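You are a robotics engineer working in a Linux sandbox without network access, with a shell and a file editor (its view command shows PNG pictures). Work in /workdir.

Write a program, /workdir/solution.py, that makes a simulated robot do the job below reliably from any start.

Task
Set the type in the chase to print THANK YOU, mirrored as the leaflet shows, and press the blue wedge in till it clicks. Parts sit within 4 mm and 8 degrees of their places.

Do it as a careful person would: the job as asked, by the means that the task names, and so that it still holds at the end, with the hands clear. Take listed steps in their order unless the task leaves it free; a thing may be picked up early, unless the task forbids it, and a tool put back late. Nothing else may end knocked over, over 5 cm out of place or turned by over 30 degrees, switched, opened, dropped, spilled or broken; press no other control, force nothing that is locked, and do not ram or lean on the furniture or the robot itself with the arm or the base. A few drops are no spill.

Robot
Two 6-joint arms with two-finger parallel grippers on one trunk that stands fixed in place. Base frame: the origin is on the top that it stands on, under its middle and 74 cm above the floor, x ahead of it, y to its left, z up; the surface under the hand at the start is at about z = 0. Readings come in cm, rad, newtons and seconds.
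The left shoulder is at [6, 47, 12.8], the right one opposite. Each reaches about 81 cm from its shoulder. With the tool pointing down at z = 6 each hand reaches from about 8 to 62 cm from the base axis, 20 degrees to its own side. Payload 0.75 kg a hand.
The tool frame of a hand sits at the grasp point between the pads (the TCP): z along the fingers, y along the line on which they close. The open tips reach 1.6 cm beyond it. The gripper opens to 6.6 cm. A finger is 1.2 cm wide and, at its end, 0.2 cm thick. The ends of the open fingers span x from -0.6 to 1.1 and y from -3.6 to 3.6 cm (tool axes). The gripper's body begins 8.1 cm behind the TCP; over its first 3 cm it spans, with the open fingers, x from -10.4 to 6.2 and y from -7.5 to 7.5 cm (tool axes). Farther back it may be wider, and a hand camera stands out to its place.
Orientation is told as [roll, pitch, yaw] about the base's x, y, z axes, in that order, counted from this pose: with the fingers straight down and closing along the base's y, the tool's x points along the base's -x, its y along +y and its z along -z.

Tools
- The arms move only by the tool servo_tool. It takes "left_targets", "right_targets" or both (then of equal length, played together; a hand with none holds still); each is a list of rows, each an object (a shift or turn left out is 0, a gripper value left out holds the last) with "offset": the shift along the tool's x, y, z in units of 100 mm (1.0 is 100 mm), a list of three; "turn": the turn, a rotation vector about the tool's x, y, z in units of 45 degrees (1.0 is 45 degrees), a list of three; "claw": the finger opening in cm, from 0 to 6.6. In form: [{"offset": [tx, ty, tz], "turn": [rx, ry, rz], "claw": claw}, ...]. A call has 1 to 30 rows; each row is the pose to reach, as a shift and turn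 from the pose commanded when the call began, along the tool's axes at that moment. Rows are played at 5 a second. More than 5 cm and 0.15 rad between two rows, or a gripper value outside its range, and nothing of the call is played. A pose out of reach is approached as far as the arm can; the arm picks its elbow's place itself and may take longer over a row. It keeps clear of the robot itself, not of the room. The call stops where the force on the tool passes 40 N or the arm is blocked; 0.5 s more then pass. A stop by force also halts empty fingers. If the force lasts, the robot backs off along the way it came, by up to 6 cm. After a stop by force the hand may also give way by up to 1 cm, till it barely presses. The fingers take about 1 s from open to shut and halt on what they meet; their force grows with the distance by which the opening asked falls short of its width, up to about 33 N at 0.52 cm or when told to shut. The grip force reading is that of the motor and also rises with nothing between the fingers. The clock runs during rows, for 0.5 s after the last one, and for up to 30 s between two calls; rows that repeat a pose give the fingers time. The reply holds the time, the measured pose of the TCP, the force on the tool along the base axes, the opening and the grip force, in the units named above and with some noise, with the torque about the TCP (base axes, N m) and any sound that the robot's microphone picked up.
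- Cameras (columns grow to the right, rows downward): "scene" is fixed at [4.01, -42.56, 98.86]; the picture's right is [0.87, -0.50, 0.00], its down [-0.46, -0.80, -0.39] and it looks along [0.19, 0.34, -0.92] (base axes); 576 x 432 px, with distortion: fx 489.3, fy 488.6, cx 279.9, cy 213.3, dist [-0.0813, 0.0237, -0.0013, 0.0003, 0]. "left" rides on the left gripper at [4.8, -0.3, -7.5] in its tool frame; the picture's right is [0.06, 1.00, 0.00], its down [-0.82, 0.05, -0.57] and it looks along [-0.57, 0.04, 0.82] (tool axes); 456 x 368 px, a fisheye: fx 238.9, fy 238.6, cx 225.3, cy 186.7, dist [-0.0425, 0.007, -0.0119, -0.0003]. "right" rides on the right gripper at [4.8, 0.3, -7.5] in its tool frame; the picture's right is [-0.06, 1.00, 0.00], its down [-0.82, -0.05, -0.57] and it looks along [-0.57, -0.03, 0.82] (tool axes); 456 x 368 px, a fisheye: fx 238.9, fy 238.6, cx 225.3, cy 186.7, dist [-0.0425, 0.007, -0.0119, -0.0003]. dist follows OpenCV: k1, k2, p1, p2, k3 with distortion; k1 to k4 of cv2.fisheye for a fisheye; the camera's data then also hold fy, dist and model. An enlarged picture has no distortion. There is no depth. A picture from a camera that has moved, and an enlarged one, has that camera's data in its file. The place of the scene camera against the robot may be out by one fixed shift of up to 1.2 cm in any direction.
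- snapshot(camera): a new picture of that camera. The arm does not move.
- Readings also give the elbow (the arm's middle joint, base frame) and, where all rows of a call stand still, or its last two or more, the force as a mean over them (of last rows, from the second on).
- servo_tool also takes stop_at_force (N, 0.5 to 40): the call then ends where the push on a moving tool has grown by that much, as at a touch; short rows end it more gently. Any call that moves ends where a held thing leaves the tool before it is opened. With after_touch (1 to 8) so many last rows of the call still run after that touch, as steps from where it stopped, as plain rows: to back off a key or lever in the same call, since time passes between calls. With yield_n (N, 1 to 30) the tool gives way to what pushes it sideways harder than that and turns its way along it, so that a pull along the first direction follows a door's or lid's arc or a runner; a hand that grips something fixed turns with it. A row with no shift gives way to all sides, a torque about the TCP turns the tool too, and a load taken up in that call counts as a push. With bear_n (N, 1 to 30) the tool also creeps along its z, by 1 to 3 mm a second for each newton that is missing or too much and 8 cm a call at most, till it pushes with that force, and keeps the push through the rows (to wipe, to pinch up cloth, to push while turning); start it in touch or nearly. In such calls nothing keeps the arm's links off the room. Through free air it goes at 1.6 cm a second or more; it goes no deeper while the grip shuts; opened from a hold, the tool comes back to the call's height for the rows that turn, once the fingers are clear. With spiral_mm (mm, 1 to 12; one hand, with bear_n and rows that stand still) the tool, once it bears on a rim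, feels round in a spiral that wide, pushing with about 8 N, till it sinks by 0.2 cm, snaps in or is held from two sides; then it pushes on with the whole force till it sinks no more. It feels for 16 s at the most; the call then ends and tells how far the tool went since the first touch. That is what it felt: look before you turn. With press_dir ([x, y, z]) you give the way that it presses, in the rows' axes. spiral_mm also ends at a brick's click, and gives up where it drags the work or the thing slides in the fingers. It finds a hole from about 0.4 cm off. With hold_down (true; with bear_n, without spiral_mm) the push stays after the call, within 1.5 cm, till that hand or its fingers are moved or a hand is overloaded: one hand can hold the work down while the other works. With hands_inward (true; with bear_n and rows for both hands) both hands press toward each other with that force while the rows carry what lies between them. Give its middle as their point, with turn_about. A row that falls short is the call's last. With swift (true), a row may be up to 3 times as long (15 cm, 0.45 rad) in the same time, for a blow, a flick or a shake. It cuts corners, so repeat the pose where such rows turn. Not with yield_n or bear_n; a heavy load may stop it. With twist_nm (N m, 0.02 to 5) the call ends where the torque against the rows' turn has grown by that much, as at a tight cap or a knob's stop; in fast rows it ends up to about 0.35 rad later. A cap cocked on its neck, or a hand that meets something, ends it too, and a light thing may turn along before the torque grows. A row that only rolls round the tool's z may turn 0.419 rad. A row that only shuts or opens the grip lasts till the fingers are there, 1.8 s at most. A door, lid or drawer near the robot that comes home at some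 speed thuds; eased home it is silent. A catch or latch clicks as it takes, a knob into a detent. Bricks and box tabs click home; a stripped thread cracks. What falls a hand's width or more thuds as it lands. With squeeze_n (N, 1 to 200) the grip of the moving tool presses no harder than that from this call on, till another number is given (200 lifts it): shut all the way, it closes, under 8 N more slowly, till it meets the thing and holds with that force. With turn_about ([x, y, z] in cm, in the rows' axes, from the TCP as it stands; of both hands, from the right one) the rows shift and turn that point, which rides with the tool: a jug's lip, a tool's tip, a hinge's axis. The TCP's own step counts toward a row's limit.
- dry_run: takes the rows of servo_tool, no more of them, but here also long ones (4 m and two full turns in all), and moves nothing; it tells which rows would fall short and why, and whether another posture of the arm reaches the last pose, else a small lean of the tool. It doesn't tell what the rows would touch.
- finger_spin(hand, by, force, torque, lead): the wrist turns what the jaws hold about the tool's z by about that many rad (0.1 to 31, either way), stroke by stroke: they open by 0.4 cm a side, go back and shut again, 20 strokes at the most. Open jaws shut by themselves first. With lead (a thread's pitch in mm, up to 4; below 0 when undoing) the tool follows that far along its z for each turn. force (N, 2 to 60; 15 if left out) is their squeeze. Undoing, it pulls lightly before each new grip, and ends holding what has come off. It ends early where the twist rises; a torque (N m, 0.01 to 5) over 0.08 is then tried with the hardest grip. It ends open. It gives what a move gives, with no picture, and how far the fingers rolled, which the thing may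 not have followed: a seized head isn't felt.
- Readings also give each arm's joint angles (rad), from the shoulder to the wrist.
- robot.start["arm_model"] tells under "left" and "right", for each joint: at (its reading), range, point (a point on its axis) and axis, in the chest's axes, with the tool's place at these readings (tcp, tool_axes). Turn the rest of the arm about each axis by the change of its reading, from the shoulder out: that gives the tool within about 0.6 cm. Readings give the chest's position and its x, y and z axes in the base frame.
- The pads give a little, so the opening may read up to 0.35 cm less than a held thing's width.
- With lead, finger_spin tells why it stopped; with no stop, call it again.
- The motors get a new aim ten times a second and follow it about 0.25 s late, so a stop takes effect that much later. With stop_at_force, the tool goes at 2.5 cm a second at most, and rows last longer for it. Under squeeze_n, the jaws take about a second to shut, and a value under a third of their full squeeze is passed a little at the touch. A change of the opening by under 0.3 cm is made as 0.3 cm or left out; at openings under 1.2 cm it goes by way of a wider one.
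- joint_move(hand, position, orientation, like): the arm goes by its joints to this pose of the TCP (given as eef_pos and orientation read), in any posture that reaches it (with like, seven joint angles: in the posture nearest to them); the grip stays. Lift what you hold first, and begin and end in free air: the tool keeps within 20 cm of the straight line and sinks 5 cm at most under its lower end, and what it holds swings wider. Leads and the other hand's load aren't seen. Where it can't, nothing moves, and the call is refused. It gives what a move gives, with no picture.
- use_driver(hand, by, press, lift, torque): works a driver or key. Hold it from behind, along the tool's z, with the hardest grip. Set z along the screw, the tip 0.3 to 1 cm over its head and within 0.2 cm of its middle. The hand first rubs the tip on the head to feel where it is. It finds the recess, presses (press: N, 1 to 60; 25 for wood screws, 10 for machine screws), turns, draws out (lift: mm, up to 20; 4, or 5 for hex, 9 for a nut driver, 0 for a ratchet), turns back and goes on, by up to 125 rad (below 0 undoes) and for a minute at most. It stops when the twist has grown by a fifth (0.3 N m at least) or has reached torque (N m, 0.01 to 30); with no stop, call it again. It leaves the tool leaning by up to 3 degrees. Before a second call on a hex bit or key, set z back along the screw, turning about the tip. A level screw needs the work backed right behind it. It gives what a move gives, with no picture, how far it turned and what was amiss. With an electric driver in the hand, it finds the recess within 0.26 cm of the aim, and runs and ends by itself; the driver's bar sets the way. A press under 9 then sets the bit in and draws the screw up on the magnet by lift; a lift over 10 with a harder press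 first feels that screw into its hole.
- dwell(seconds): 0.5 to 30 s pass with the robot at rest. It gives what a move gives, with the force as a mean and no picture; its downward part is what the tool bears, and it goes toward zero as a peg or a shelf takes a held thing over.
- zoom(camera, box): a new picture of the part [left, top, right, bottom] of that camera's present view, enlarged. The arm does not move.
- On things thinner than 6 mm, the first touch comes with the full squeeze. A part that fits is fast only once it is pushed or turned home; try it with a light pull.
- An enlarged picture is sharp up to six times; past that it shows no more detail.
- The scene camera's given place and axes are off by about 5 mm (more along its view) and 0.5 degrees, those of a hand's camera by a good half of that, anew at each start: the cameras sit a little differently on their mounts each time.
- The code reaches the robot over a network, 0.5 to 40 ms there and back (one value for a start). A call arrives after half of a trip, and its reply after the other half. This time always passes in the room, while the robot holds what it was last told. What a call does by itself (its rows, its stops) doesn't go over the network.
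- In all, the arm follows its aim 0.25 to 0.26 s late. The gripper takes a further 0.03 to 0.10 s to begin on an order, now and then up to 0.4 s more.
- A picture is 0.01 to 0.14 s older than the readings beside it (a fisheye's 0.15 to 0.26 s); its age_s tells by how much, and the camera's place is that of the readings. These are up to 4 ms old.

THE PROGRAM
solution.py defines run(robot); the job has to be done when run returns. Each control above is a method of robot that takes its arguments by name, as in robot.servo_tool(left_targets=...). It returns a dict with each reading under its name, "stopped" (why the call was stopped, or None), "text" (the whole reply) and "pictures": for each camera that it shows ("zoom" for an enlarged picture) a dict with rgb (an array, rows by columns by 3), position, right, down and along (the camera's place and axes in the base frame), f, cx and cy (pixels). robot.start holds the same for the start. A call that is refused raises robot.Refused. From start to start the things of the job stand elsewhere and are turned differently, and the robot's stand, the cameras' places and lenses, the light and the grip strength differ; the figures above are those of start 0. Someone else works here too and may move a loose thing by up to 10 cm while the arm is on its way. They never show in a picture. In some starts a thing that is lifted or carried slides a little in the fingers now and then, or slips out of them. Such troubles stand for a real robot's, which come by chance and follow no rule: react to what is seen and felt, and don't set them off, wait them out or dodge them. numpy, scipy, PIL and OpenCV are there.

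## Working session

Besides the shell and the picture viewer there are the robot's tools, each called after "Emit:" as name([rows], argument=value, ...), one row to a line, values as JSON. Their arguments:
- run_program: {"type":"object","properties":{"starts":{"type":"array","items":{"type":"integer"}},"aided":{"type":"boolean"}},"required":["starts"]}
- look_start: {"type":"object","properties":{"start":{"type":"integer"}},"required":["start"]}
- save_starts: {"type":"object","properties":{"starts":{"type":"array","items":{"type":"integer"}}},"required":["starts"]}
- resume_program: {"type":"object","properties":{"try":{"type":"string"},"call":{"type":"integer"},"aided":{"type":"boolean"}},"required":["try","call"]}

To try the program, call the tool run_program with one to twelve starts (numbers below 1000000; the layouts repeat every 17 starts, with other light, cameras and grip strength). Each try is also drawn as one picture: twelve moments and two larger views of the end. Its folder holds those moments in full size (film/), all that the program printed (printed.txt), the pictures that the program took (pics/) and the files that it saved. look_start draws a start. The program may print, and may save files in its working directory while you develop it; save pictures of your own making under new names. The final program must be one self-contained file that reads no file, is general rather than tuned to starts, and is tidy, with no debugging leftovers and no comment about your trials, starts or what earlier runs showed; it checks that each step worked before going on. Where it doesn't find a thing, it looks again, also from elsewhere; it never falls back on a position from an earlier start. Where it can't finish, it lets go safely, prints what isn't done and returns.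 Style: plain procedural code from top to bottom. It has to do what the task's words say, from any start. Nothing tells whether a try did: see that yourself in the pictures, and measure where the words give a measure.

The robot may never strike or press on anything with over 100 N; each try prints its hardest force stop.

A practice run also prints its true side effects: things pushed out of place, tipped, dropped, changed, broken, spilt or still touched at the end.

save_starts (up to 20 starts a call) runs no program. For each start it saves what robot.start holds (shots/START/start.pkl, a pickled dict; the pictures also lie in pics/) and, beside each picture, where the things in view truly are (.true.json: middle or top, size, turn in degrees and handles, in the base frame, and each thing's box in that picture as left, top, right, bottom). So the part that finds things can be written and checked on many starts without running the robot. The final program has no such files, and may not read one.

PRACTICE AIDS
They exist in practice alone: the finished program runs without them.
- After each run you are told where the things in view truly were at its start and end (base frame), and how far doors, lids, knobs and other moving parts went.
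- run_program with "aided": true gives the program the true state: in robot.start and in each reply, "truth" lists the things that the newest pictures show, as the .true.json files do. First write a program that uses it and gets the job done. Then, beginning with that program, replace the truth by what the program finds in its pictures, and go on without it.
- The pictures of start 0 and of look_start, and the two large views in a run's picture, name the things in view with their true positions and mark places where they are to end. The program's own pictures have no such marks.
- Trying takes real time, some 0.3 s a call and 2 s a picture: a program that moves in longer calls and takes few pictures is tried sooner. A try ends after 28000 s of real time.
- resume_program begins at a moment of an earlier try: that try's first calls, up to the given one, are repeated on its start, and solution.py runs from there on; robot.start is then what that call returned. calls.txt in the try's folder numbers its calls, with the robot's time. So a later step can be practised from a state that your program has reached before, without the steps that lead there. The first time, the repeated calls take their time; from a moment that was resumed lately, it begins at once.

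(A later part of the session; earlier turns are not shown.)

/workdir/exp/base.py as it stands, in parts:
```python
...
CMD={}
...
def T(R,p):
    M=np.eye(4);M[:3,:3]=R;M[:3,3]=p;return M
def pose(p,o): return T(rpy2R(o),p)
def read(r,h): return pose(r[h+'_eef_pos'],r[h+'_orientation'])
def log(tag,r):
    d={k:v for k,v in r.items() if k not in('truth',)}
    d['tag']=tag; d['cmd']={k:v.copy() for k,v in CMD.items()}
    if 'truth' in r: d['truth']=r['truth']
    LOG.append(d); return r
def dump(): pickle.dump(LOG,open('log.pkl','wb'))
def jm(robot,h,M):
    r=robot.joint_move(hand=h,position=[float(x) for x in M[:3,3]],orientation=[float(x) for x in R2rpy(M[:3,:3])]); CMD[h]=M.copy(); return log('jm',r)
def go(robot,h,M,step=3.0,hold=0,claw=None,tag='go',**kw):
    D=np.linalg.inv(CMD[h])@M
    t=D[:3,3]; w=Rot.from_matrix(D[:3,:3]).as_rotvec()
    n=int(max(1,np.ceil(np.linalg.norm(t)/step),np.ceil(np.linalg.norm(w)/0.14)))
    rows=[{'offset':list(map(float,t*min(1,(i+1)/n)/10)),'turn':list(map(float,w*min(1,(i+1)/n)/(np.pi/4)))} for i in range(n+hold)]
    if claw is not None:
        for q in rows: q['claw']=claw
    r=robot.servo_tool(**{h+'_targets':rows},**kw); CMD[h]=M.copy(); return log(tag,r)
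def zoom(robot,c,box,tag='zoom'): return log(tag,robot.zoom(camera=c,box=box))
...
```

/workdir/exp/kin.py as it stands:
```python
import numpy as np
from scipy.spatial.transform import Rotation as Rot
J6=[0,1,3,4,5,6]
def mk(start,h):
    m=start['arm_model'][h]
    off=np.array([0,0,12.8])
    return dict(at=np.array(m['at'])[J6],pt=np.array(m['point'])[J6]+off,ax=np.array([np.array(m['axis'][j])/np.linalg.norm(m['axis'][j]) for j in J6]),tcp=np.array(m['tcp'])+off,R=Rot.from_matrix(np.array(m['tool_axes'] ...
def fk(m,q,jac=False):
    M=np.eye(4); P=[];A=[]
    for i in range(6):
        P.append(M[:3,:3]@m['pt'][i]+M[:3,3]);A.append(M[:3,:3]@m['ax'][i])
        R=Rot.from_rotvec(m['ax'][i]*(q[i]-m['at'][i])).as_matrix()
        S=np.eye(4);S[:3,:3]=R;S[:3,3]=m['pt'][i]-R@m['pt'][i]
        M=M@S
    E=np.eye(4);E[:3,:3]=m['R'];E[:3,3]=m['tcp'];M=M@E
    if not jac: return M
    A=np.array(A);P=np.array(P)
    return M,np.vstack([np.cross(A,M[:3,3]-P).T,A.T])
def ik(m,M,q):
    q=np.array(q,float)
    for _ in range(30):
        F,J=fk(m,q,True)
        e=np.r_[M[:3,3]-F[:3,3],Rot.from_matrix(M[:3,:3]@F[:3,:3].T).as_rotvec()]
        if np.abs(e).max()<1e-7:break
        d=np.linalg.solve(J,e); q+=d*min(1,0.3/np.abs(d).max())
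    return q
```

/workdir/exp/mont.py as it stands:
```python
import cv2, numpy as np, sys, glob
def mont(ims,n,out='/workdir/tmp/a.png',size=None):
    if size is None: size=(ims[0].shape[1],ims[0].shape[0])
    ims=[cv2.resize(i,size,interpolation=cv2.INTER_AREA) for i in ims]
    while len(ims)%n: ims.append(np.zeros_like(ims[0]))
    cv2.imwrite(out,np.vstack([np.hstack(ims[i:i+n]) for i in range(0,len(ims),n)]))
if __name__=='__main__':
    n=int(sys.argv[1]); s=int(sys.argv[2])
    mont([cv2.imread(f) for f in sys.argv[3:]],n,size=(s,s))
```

View /workdir/tmp/a.png

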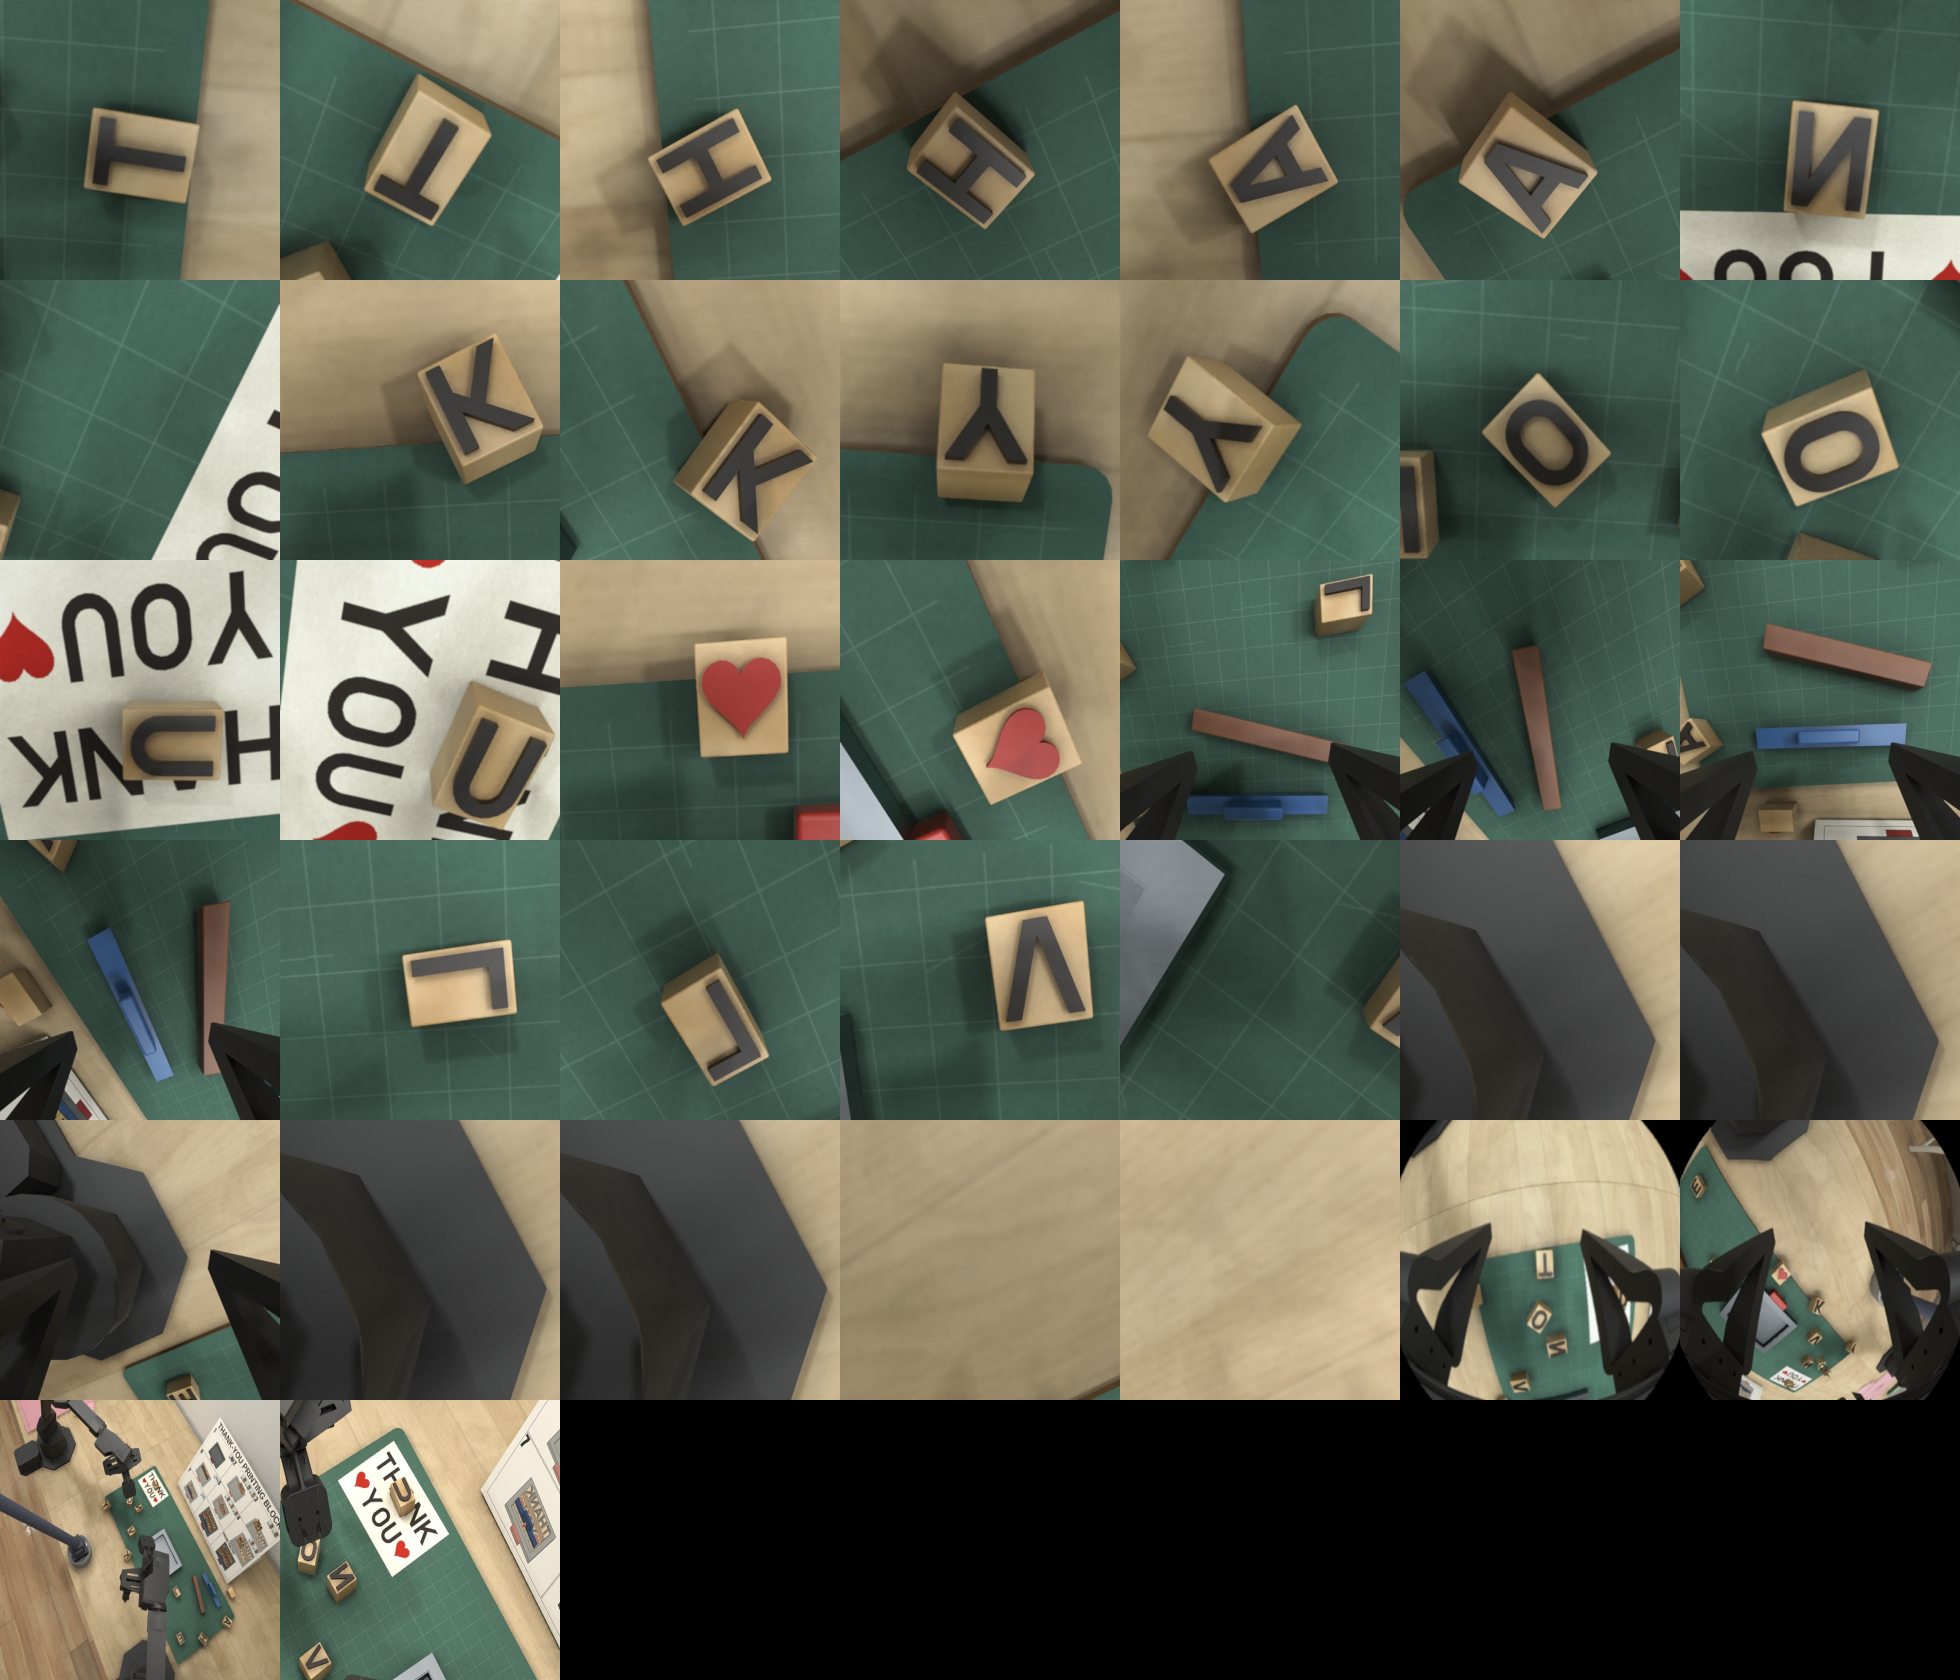

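```bash
cd /workdir; cat > tmp/an2.py <<'EOF'
import sys,pickle; sys.path.insert(0,'exp')
from base import *; from kin import *
np.set_printoptions(precision=2,suppress=True,linewidth=200)
L=pickle.load(open('runs/006_start0/log.pkl','rb'))
std=set(L[1].keys())
for i,d in enumerate(L[1:]):
    if 'clock' not in d: continue
    ex={k:v for k,v in d.items() if k not in std}
    if d['stopped'] or len(ex)>1 or i>52: print(i,d['stopped'],ex,d['cmd']['right'][:3,3],d['right_eef_pos'],d['right_joint angles'])
print(L[55]['text'])
EOF
python3 tmp/an2.py | cut -c1-700
```

```text
30 None {'left hand out of reach, approached as far as the arm can': 'row 9 (row 9: the arm is stretched; short by 2.0 cm and 0.14 rad)', "left joints allow a turn about the tool's z of": [3.665, -2.269]} [ 17.48 -11.2   10.06] [17.32, -11.43, 9.04] [1.264, 0.159, 0.0, 1.84, 0.0, 1.171, 0.063]
52 stopped in row 9 (right hand): the arm was blocked (hand on the other arm); the commanded pose is now the measured one {"right joints allow a turn about the tool's z of": [2.618, -3.491], 'stops so far': 1, 'stopped in row 9 (right hand)': 'the arm was blocked (hand on the other arm); the commanded pose is now the measured one'} [22.88 -4.8  10.36] [25.71, -6.41, 8.26] [1.1, 0.475, 0.0, 1.391, 0.044, 1.407, 0.429]
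54 None {'right hand out of reach, approached as far as the arm can': "row 14 (row 14: the arm would meet the robot's body; short by 2.7 cm and 0.087 rad)", "right joints allow a turn about the tool's z of": [1.92, 0.0], 'stops so far': 1} [ 24.96 -44.    10.11] [8.8, -38.05, 12.62] [0.689, -0.778, 0.0, 2.583, 0.26, 1.573, 1.129]
56 None {'right hand out of reach, approached as far as the arm can': "row 1 (row 1: the arm would meet the robot's body; short by 0.2 cm and 0.14 rad)", "right joints allow a turn about the tool's z of": [1.92, 0.0], 'stops so far': 1} [ 22.88 -44.3   10.36] [8.82, -38.1, 12.64] [0.682, -0.782, 0.0, 2.583, 0.26, 1.574, 1.129]
58 None {'right hand out of reach, approached as far as the arm can': "row 1 (row 1: the arm would meet the robot's body; short by 2.9 cm and 0.14 rad)", "right joints allow a turn about the tool's z of": [1.92, 0.0], 'stops so far': 1} [ 24.7  -18.    12.85] [8.77, -38.15, 12.57] [0.682, -0.784, 0.0, 2.587, 0.26, 1.574, 1.131]
60 None {'right hand out of reach, approached as far as the arm can': "row 1 (row 1: the arm would meet the robot's body; short by 2.6 cm and 0.0 rad)", "right joints allow a turn about the tool's z of": [1.92, 0.0], 'stops so far': 1} [ 24.12 -24.     8.21] [8.76, -38.16, 12.56] [0.682, -0.784, 0.0, 2.587, 0.26, 1.574, 1.131]
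62 None {'right hand out of reach, approached as far as the arm can': "row 1 (row 1: the arm would meet the robot's body; short by 2.5 cm and 0.0 rad)", "right joints allow a turn about the tool's z of": [1.92, 0.0], 'stops so far': 1} [ 34.12 -24.     8.21] [8.75, -38.17, 12.55] [0.682, -0.784, 0.0, 2.588, 0.26, 1.574, 1.131]
64 None {"right joints allow a turn about the tool's z of": [1.745, -4.189], 'stops so far': 1} [ 34.12 -12.     8.21] [13.96, -27.9, 11.24] [0.888, -0.318, 0.0, 2.342, 0.311, 1.311, 1.257]
66 None {"right joints allow a turn about the tool's z of": [1.396, -4.712], 'stops so far': 1} [ 24.12 -12.     8.21] [5.79, -23.43, 13.87] [1.293, -0.337, 0.0, 2.262, 0.354, 1.299, 1.665]
68 None {"right joints allow a turn about the tool's z of": [3.142, -2.793], 'stops so far': 1} [ 29. -14.  16.] [11.43, -27.58, 19.97] [0.983, -0.44, 0.0, 2.138, 0.318, 1.613, -0.117]
69 None {"left joints allow a turn about the tool's z of": [2.269, -3.665], 'stops so far': 1} [ 29. -14.  16.] [11.45, -27.57, 20.04] [0.983, -0.44, 0.0, 2.136, 0.318, 1.613, -0.117]
clock: 72.5
left_eef_pos: [39.58, 7.16, 8.28]
left_orientation: [0.002, 0.021, -1.401]
left_ft_force: [2.2, -1.6, 0.7]
left_moment: [0.12, 0.05, -0.05]
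left_gripper_width: 6.59
left_grip_force: 0.1
left_joint angles: [0.874, 0.648, 0.0, 1.086, -0.012, 1.424, -0.525]
left_elbow: [20.7, 29.51, 33.11]
right_eef_pos: [8.8, -38.05, 12.62]
right_orientation: [-0.112, 0.33, -0.49]
right_ft_force: [4.9, 7.1, 1.9]
right_moment: [0.11, -0.2, -0.1]
right_gripper_width: 6.59
right_grip_force: 0.0
right_joint angles: [0.689, -0.778, 0.0, 2.583, 0.26, 1.573, 1.129]
right_elbow: [-6.99, -57.69, 38.4]
right hand out of reach, approached as far as the arm can: row 14 (row 14: the arm would meet the robot's body; short by 2.7 cm and 0.087 rad)
right joints allow a turn about the tool's z of: [1.92, 0.0]
chest position: [0.02, -0.01, 12.8]
chest axes: [[1.0, 0.0, 0.0], [0.0, 1.0, 0.0], [0.0, 0.0, 1.0]]
stops so far: 1
```

```bash
cd /workdir; ls runs/005_start0/pics/*.png | tr '\n' ' '; python3 -c "
import cv2,glob,numpy as np
f=sorted(glob.glob('runs/005_start0/pics/*zoom.png'))
ims=[cv2.resize(cv2.imread(f[i]),None,fx=2,fy=2,interpolation=cv2.INTER_CUBIC) for i in (4,6)]
cv2.imwrite('tmp/a.png',np.hstack(ims))
"
```

```text
runs/005_start0/pics/000_left.png runs/005_start0/pics/000_right.png runs/005_start0/pics/000_scene.png runs/005_start0/pics/002_right.png runs/005_start0/pics/077_zoom.png runs/005_start0/pics/079_zoom.png runs/005_start0/pics/082_zoom.png runs/005_start0/pics/084_zoom.png runs/005_start0/pics/086_zoom.png runs/005_start0/pics/089_zoom.png runs/005_start0/pics/091_zoom.png runs/005_start0/pics/093_zoom.png runs/005_start0/pics/096_zoom.png runs/005_start0/pics/098_zoom.png runs/005_start0/pics/100_zoom.png runs/005_start0/pics/103_zoom.png runs/005_start0/pics/105_zoom.png runs/005_start0/pics/106_right.png 
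```

View /workdir/tmp/a.png

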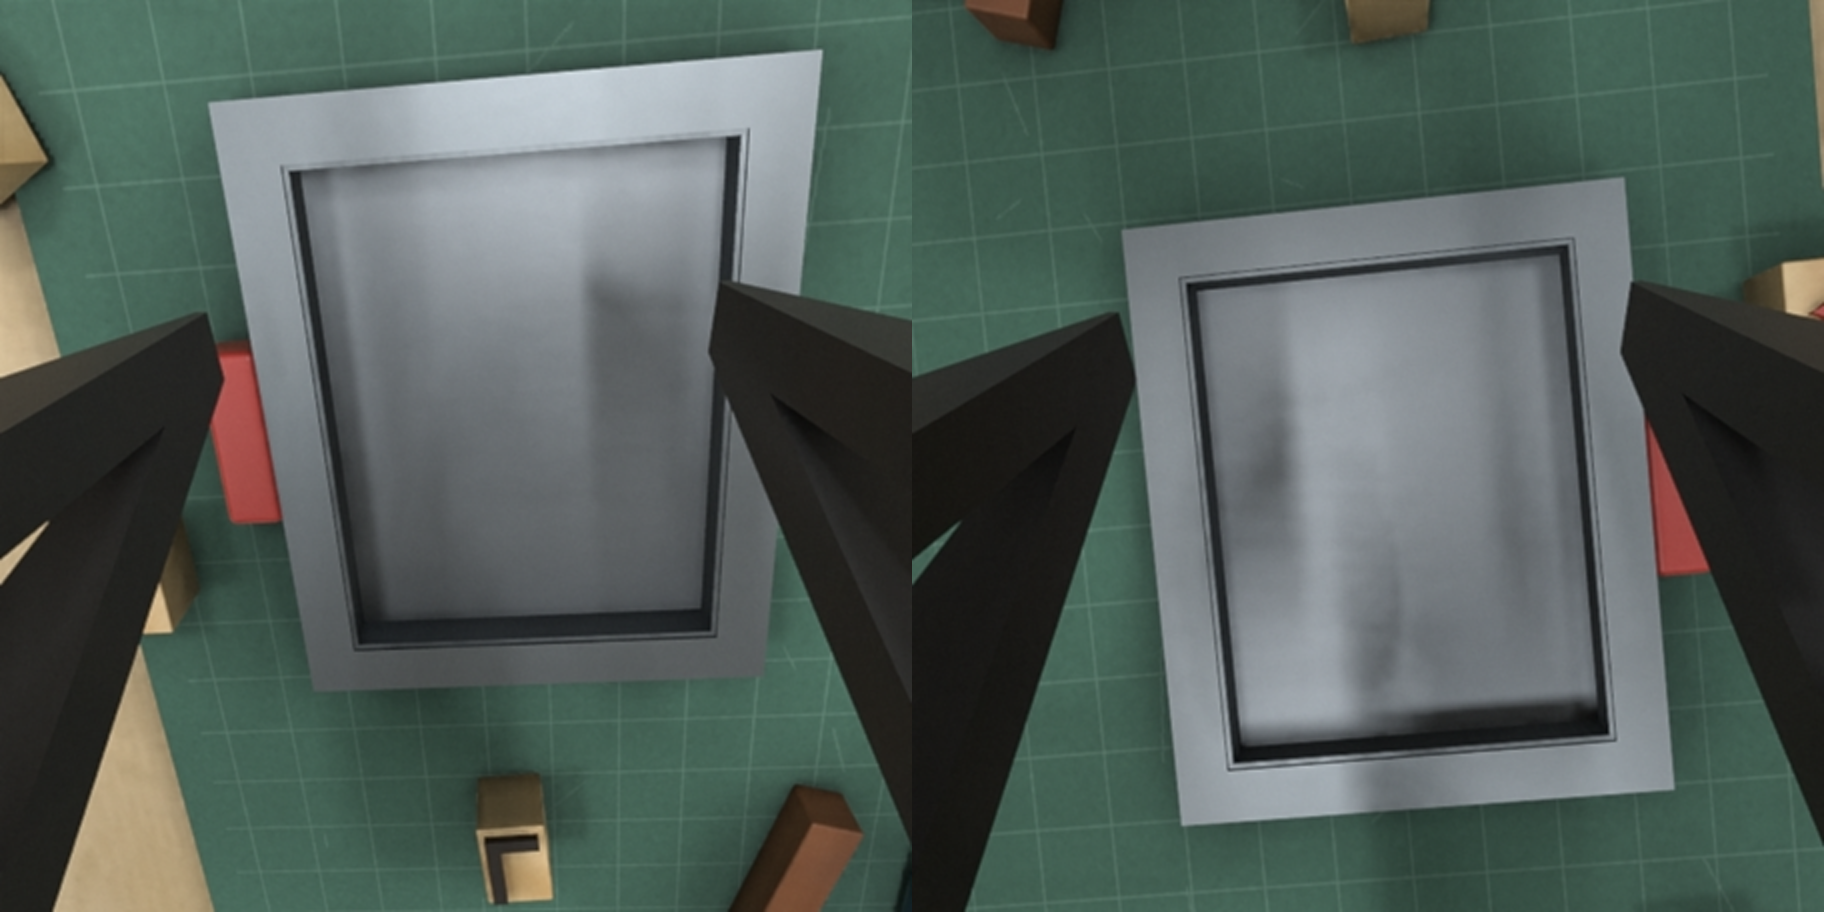

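```bash
cd /workdir; cat > tmp/ch1.py <<'EOF'
import sys,pickle; sys.path.insert(0,'exp')
from base import *; from kin import *; from mont import mont
from scipy.optimize import least_squares
np.set_printoptions(precision=3,suppress=True,linewidth=200)
L=pickle.load(open('runs/005_start0/log.pkl','rb'))
P=[d['pictures']['zoom'] for d in L if d['tag']=='zoom']
def camT(p): return T(Rot.from_matrix(np.c_[p['right'],p['down'],p['along']]).as_matrix(),p['position'])
def proj(p,C,X):
    Y=(np.asarray(X,float)-C[:3,3])@C[:3,:3]; return Y[...,:2]/Y[...,2:]*p['f']+[p['cx'],p['cy']]
def upd(C,x): return T(Rot.from_rotvec(x[:3]).as_matrix()@C[:3,:3],C[:3,3]+x[3:6])
obs={4:[[(208,102),(823,49),(763,675),(315,691)],[(281,166),(749,129),(716,636),(354,650)],[(289,172),(741,135),(712,632),(358,645)]],
     6:[[(1122,230),(1624,177),(1674,789),(1182,826)],[(1179,278),(1575,238),(1615,740),(1228,770)],[(1186,283),(1569,245),(1609,735),(1233,763)],[(1198,291),(1560,254),(1597,718),(1241,748)]]}
sg={4:[(-1,1),(1,1),(1,-1),(-1,-1)],6:[(1,-1),(-1,-1),(-1,1),(1,1)]}
def res(x):
    g=x[12:];r=[]
    rect=[(g[0],7.4,2.3),(g[1],g[2],2.3),(g[3],g[4],g[5]),(g[3],g[4],g[6])]
    for n,k in enumerate(obs):
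        C=upd(camT(P[k]),x[6*n:6*n+6])
        for (a,b,z),o in zip(rect,obs[k]):
            o=(np.array(o,float)-([912,0] if k==6 else 0)+.5)/2-.5
            X=[[30+s[0]*a,-18+s[1]*b,z] for s in sg[k]]
            r+=list((proj(P[k],C,X)-o).ravel())
    return r
s=least_squares(res,np.r_[np.zeros(12),6,4.8,6.1,4.7,6,2.2,1.2]); print(s.x[:6],s.x[6:12],s.x[12:],np.std(s.fun))
out=[]
for n,k in enumerate(obs):
    C=upd(camT(P[k]),s.x[6*n:6*n+6])
    for z in (2.3,0.8):
        u,v=np.meshgrid(np.arange(-450,450)/45,np.arange(-450,450)/45)
        m=proj(P[k],C,np.dstack([30-v,-18-u,z+0*u])).astype('f4')
        out.append(cv2.remap(P[k]['rgb'][...,::-1].copy(),m[...,0],m[...,1],cv2.INTER_CUBIC))
mont(out[2:],2)
EOF
python3 tmp/ch1.py
```

```text
[-0.057  0.008 -0.015  0.313 -0.062 -0.28 ] [-0.046 -0.022 -0.03   0.387  0.004  0.541] [6.072 4.781 6.087 4.65  5.967 2.25  1.196] 0.2635772389957336
```

View /workdir/tmp/a.png

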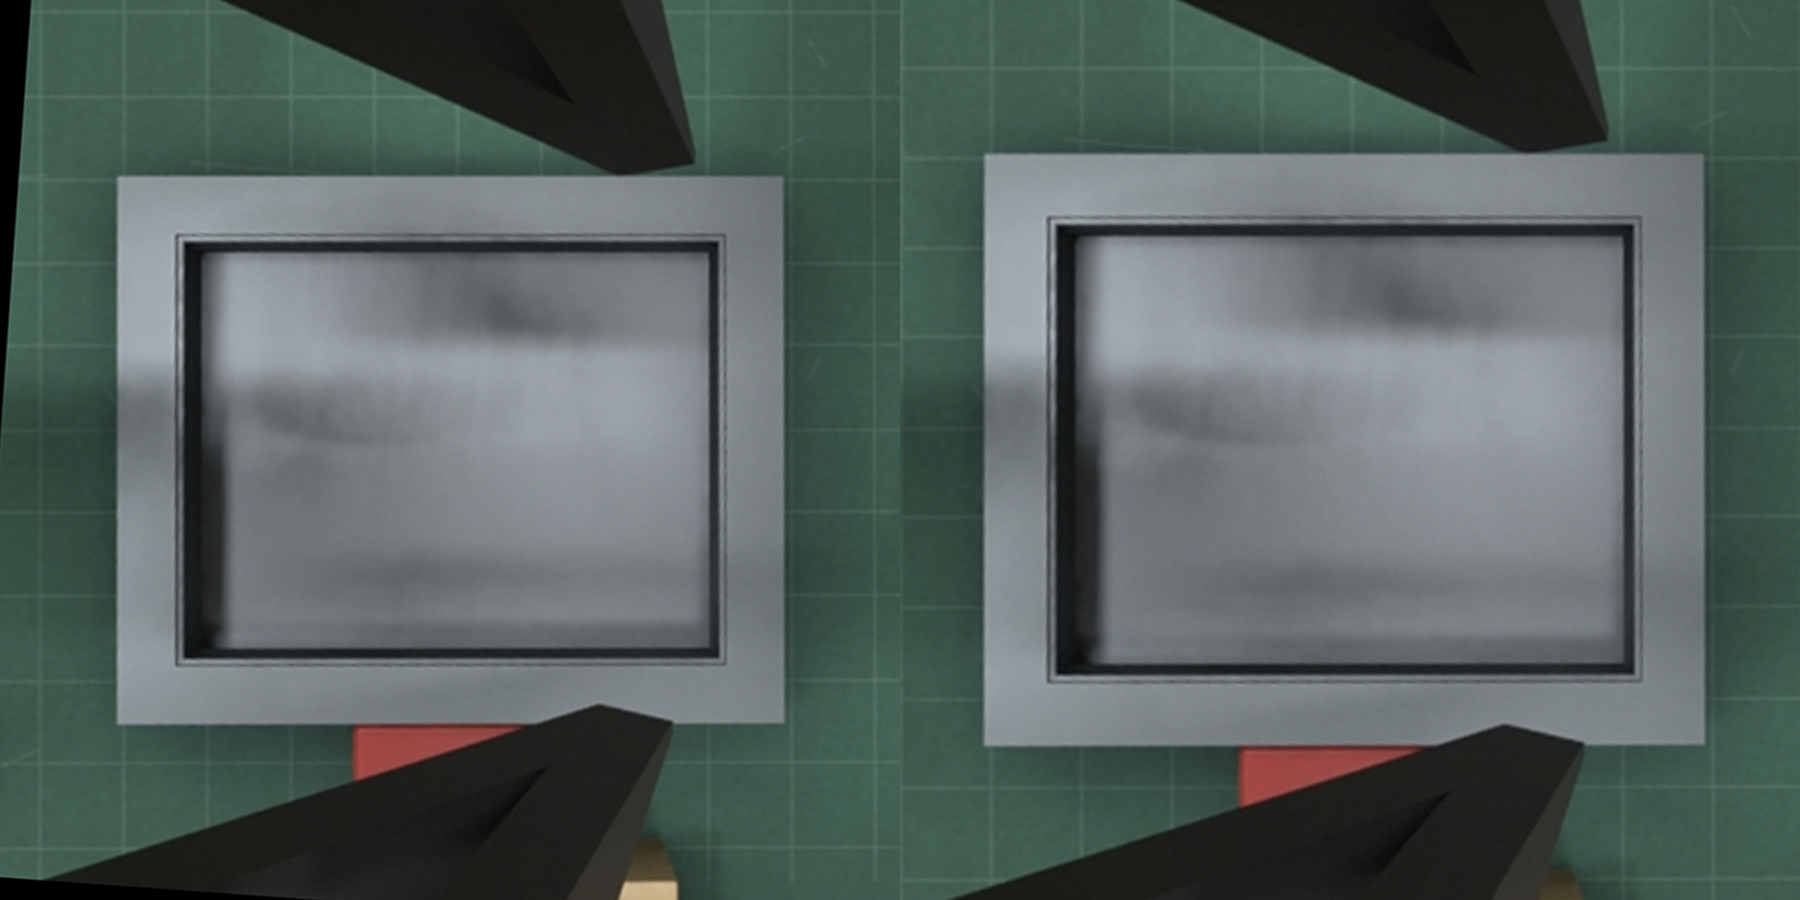

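```bash
cd /workdir; cat exp/base.py exp/kin.py > solution.py; cat >> solution.py <<'EOF'
def run(robot):
    log('start',robot.start)
    rng=np.random.default_rng(1)
    tr=robot.start['truth']
    cy=-8.0
    jm(robot,'left',pose([22,42,22],[0,0,0]))
    jm(robot,'right',pose([22,-42,22],[0,0,0]))
    for h,ys in (('right',(-30,0)),('left',(0,18))):
        first=True
        for k in range(16):
            o=[rng.uniform(-.35,.35),rng.uniform(-.35,.35),rng.uniform(-1.6,1.6)] if k%2 else [0,0,rng.uniform(-1.6,1.6)]
            p=[rng.uniform(26,38),rng.uniform(*ys),rng.uniform(8,15)]
            r=jm(robot,h,pose(p,o)) if first else go(robot,h,pose(p,o),hold=1)
            first=False
            if r['stopped']: CMD[h]=read(r,h)
            zoom(robot,h,[95,0,355,200])
        if h=='right':
            M=pose([31,cy-1,7],[0,0,np.pi/2]); go(robot,h,M,hold=1); zoom(robot,h,[95,0,355,200])
            for ax in range(3):
                for d in (1.5,-1.5,-1.5,1.5):
                    M=M.copy();M[ax,3]+=d; go(robot,h,M,hold=1); zoom(robot,h,[95,0,355,200])
            for ax in range(3):
                for d in (.1,-.1):
                    M=M.copy();M[:3,:3]=Rot.from_rotvec(np.eye(3)[ax]*d).as_matrix()@M[:3,:3]; go(robot,h,M,hold=1); zoom(robot,h,[95,0,355,200])
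            go(robot,'right',pose([22,-42,22],[0,0,0]))
    dump()
EOF
```

```text
(no output)
```

Emit:
run_program(starts=[3,6], aided=true)

```text
start 3: the program ran to its end; ended at 103 s after 105 calls; force stops 0; side effects: none; picture: runs/007_start3/film.png
truly, at the start (base frame, cm): letter t type block middle [35.5, 10.2, 2.0], turned 104.0 degrees; letter h type block middle [15.6, -36.9, 1.1], turned -100.0 degrees; letter a type block middle [16.8, -23.1, 1.6], turned -35.0 degrees; letter n type block middle [27.0, 23.3, 2.0], turned 154.0 degrees; letter k type block middle [42.6, -32.9, 2.0], turned -102.0 degrees; heart type block middle [17.9, -17.8, 1.8], turned 53.0 degrees; letter y type block middle [17.2, 17.4, 1.6], turned -50.0 degrees; letter o type block middle [17.1, 23.5, 1.2], turned 166.0 degrees; letter u type block middle [38.2, 18.8, 2.0], turned -20.0 degrees; heart type block middle [18.6, -12.6, 2.0], turned -25.0 degrees; walnut spacing bar middle [36.5, -28.0, 1.6], turned -88.0 degrees; blue locking wedge middle [40.6, -10.0, 1.6], turned -105.0 degrees; steel chase middle [29.3, -8.0, 1.6], turned -90.0 degrees; type project board middle [32.5, -8.0, 0.4], turned -90.0 degrees; letter l type block middle [29.2, -21.5, 2.0], turned -176.0 degrees; letter v type block middle [23.0, 5.5, 2.0], turned -86.0 degrees
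truly, at the end (base frame, cm): letter t type block middle [35.5, 10.2, 2.0], turned 104.0 degrees; letter h type block middle [15.6, -36.9, 1.1], turned -100.0 degrees; letter a type block middle [16.8, -23.1, 1.6], turned -35.0 degrees; letter n type block middle [27.0, 23.3, 2.0], turned 154.0 degrees; letter k type block middle [42.6, -32.9, 2.0], turned -102.0 degrees; heart type block middle [17.9, -17.8, 1.8], turned 53.0 degrees; letter y type block middle [17.2, 17.4, 1.6], turned -50.0 degrees; letter o type block middle [17.1, 23.5, 1.2], turned 166.0 degrees; letter u type block middle [38.2, 18.8, 2.0], turned -20.0 degrees; heart type block middle [18.6, -12.6, 2.0], turned -25.0 degrees; walnut spacing bar middle [36.5, -28.0, 1.6], turned -88.0 degrees; blue locking wedge middle [40.6, -10.0, 1.6], turned -105.0 degrees; letter v type block middle [23.0, 5.5, 2.0], turned -86.0 degrees; steel chase middle [29.3, -8.0, 1.6], turned -90.0 degrees; type project board middle [32.5, -8.0, 0.4], turned -90.0 degrees; letter e type block middle [23.0, -33.9, 2.0], turned 1.0 degrees

start 6: the program ran to its end; ended at 103 s after 105 calls; force stops 0; side effects: none; picture: runs/007_start6/film.png
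truly, at the start (base frame, cm): letter t type block middle [35.4, 12.1, 2.0], turned -77.0 degrees; letter h type block middle [33.0, -35.1, 2.0], turned -180.0 degrees; letter a type block middle [29.6, -26.2, 2.0], turned -76.0 degrees; letter n type block middle [17.2, -13.2, 1.6], turned 48.0 degrees; letter k type block middle [20.8, -25.3, 2.0], turned -174.0 degrees; heart type block middle [16.9, -31.4, 1.6], turned -119.0 degrees; letter y type block middle [20.6, 19.8, 2.0], turned 78.0 degrees; letter o type block middle [36.7, 22.6, 2.0], turned -8.0 degrees; letter u type block middle [20.1, 25.2, 1.6], turned 127.0 degrees; heart type block middle [19.3, 14.4, 2.0], turned -105.0 degrees; walnut spacing bar middle [36.5, -28.0, 1.6], turned -88.0 degrees; blue locking wedge middle [42.5, -18.6, 1.6], turned -6.0 degrees; steel chase middle [29.3, -8.0, 1.6], turned -90.0 degrees; type project board middle [32.5, -8.0, 0.4], turned -90.0 degrees; letter l type block middle [29.2, -21.5, 2.0], turned -176.0 degrees; letter v type block middle [23.0, 5.5, 2.0], turned -86.0 degrees
truly, at the end (base frame, cm): letter t type block middle [35.4, 12.1, 2.0], turned -77.0 degrees; letter h type block middle [33.0, -35.1, 2.0], turned -180.0 degrees; letter a type block middle [29.6, -26.2, 2.0], turned -76.0 degrees; letter n type block middle [17.2, -13.2, 1.6], turned 48.0 degrees; letter k type block middle [20.8, -25.3, 2.0], turned -174.0 degrees; heart type block middle [16.9, -31.4, 1.6], turned -119.0 degrees; letter y type block middle [20.6, 19.8, 2.0], turned 78.0 degrees; letter o type block middle [36.7, 22.6, 2.0], turned -8.0 degrees; letter u type block middle [20.1, 25.2, 1.6], turned 127.0 degrees; heart type block middle [19.3, 14.4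, 2.0], turned -105.0 degrees; walnut spacing bar middle [36.5, -28.0, 1.6], turned -88.0 degrees; blue locking wedge middle [42.5, -18.6, 1.6], turned -6.0 degrees; letter v type block middle [23.0, 5.5, 2.0], turned -86.0 degrees; steel chase middle [29.3, -8.0, 1.6], turned -90.0 degrees; type project board middle [32.5, -8.0, 0.4], turned -90.0 degrees; letter e type block middle [23.0, -33.9, 2.0], turned 1.0 degrees
```

```bash
cd /workdir; ls -d runs/*; python3 exp/mont.py 6 300 $(ls runs/007_start3/pics/*zoom.png | sed -n '1~5p' | head -6) $(ls runs/00*_start6/pics/*zoom.png | sed -n '1~4p'| head -12)
```

```text
runs/002_start1
runs/003_start0
runs/004_start4
runs/005_start0
runs/006_start0
runs/007_start3
runs/007_start6
```

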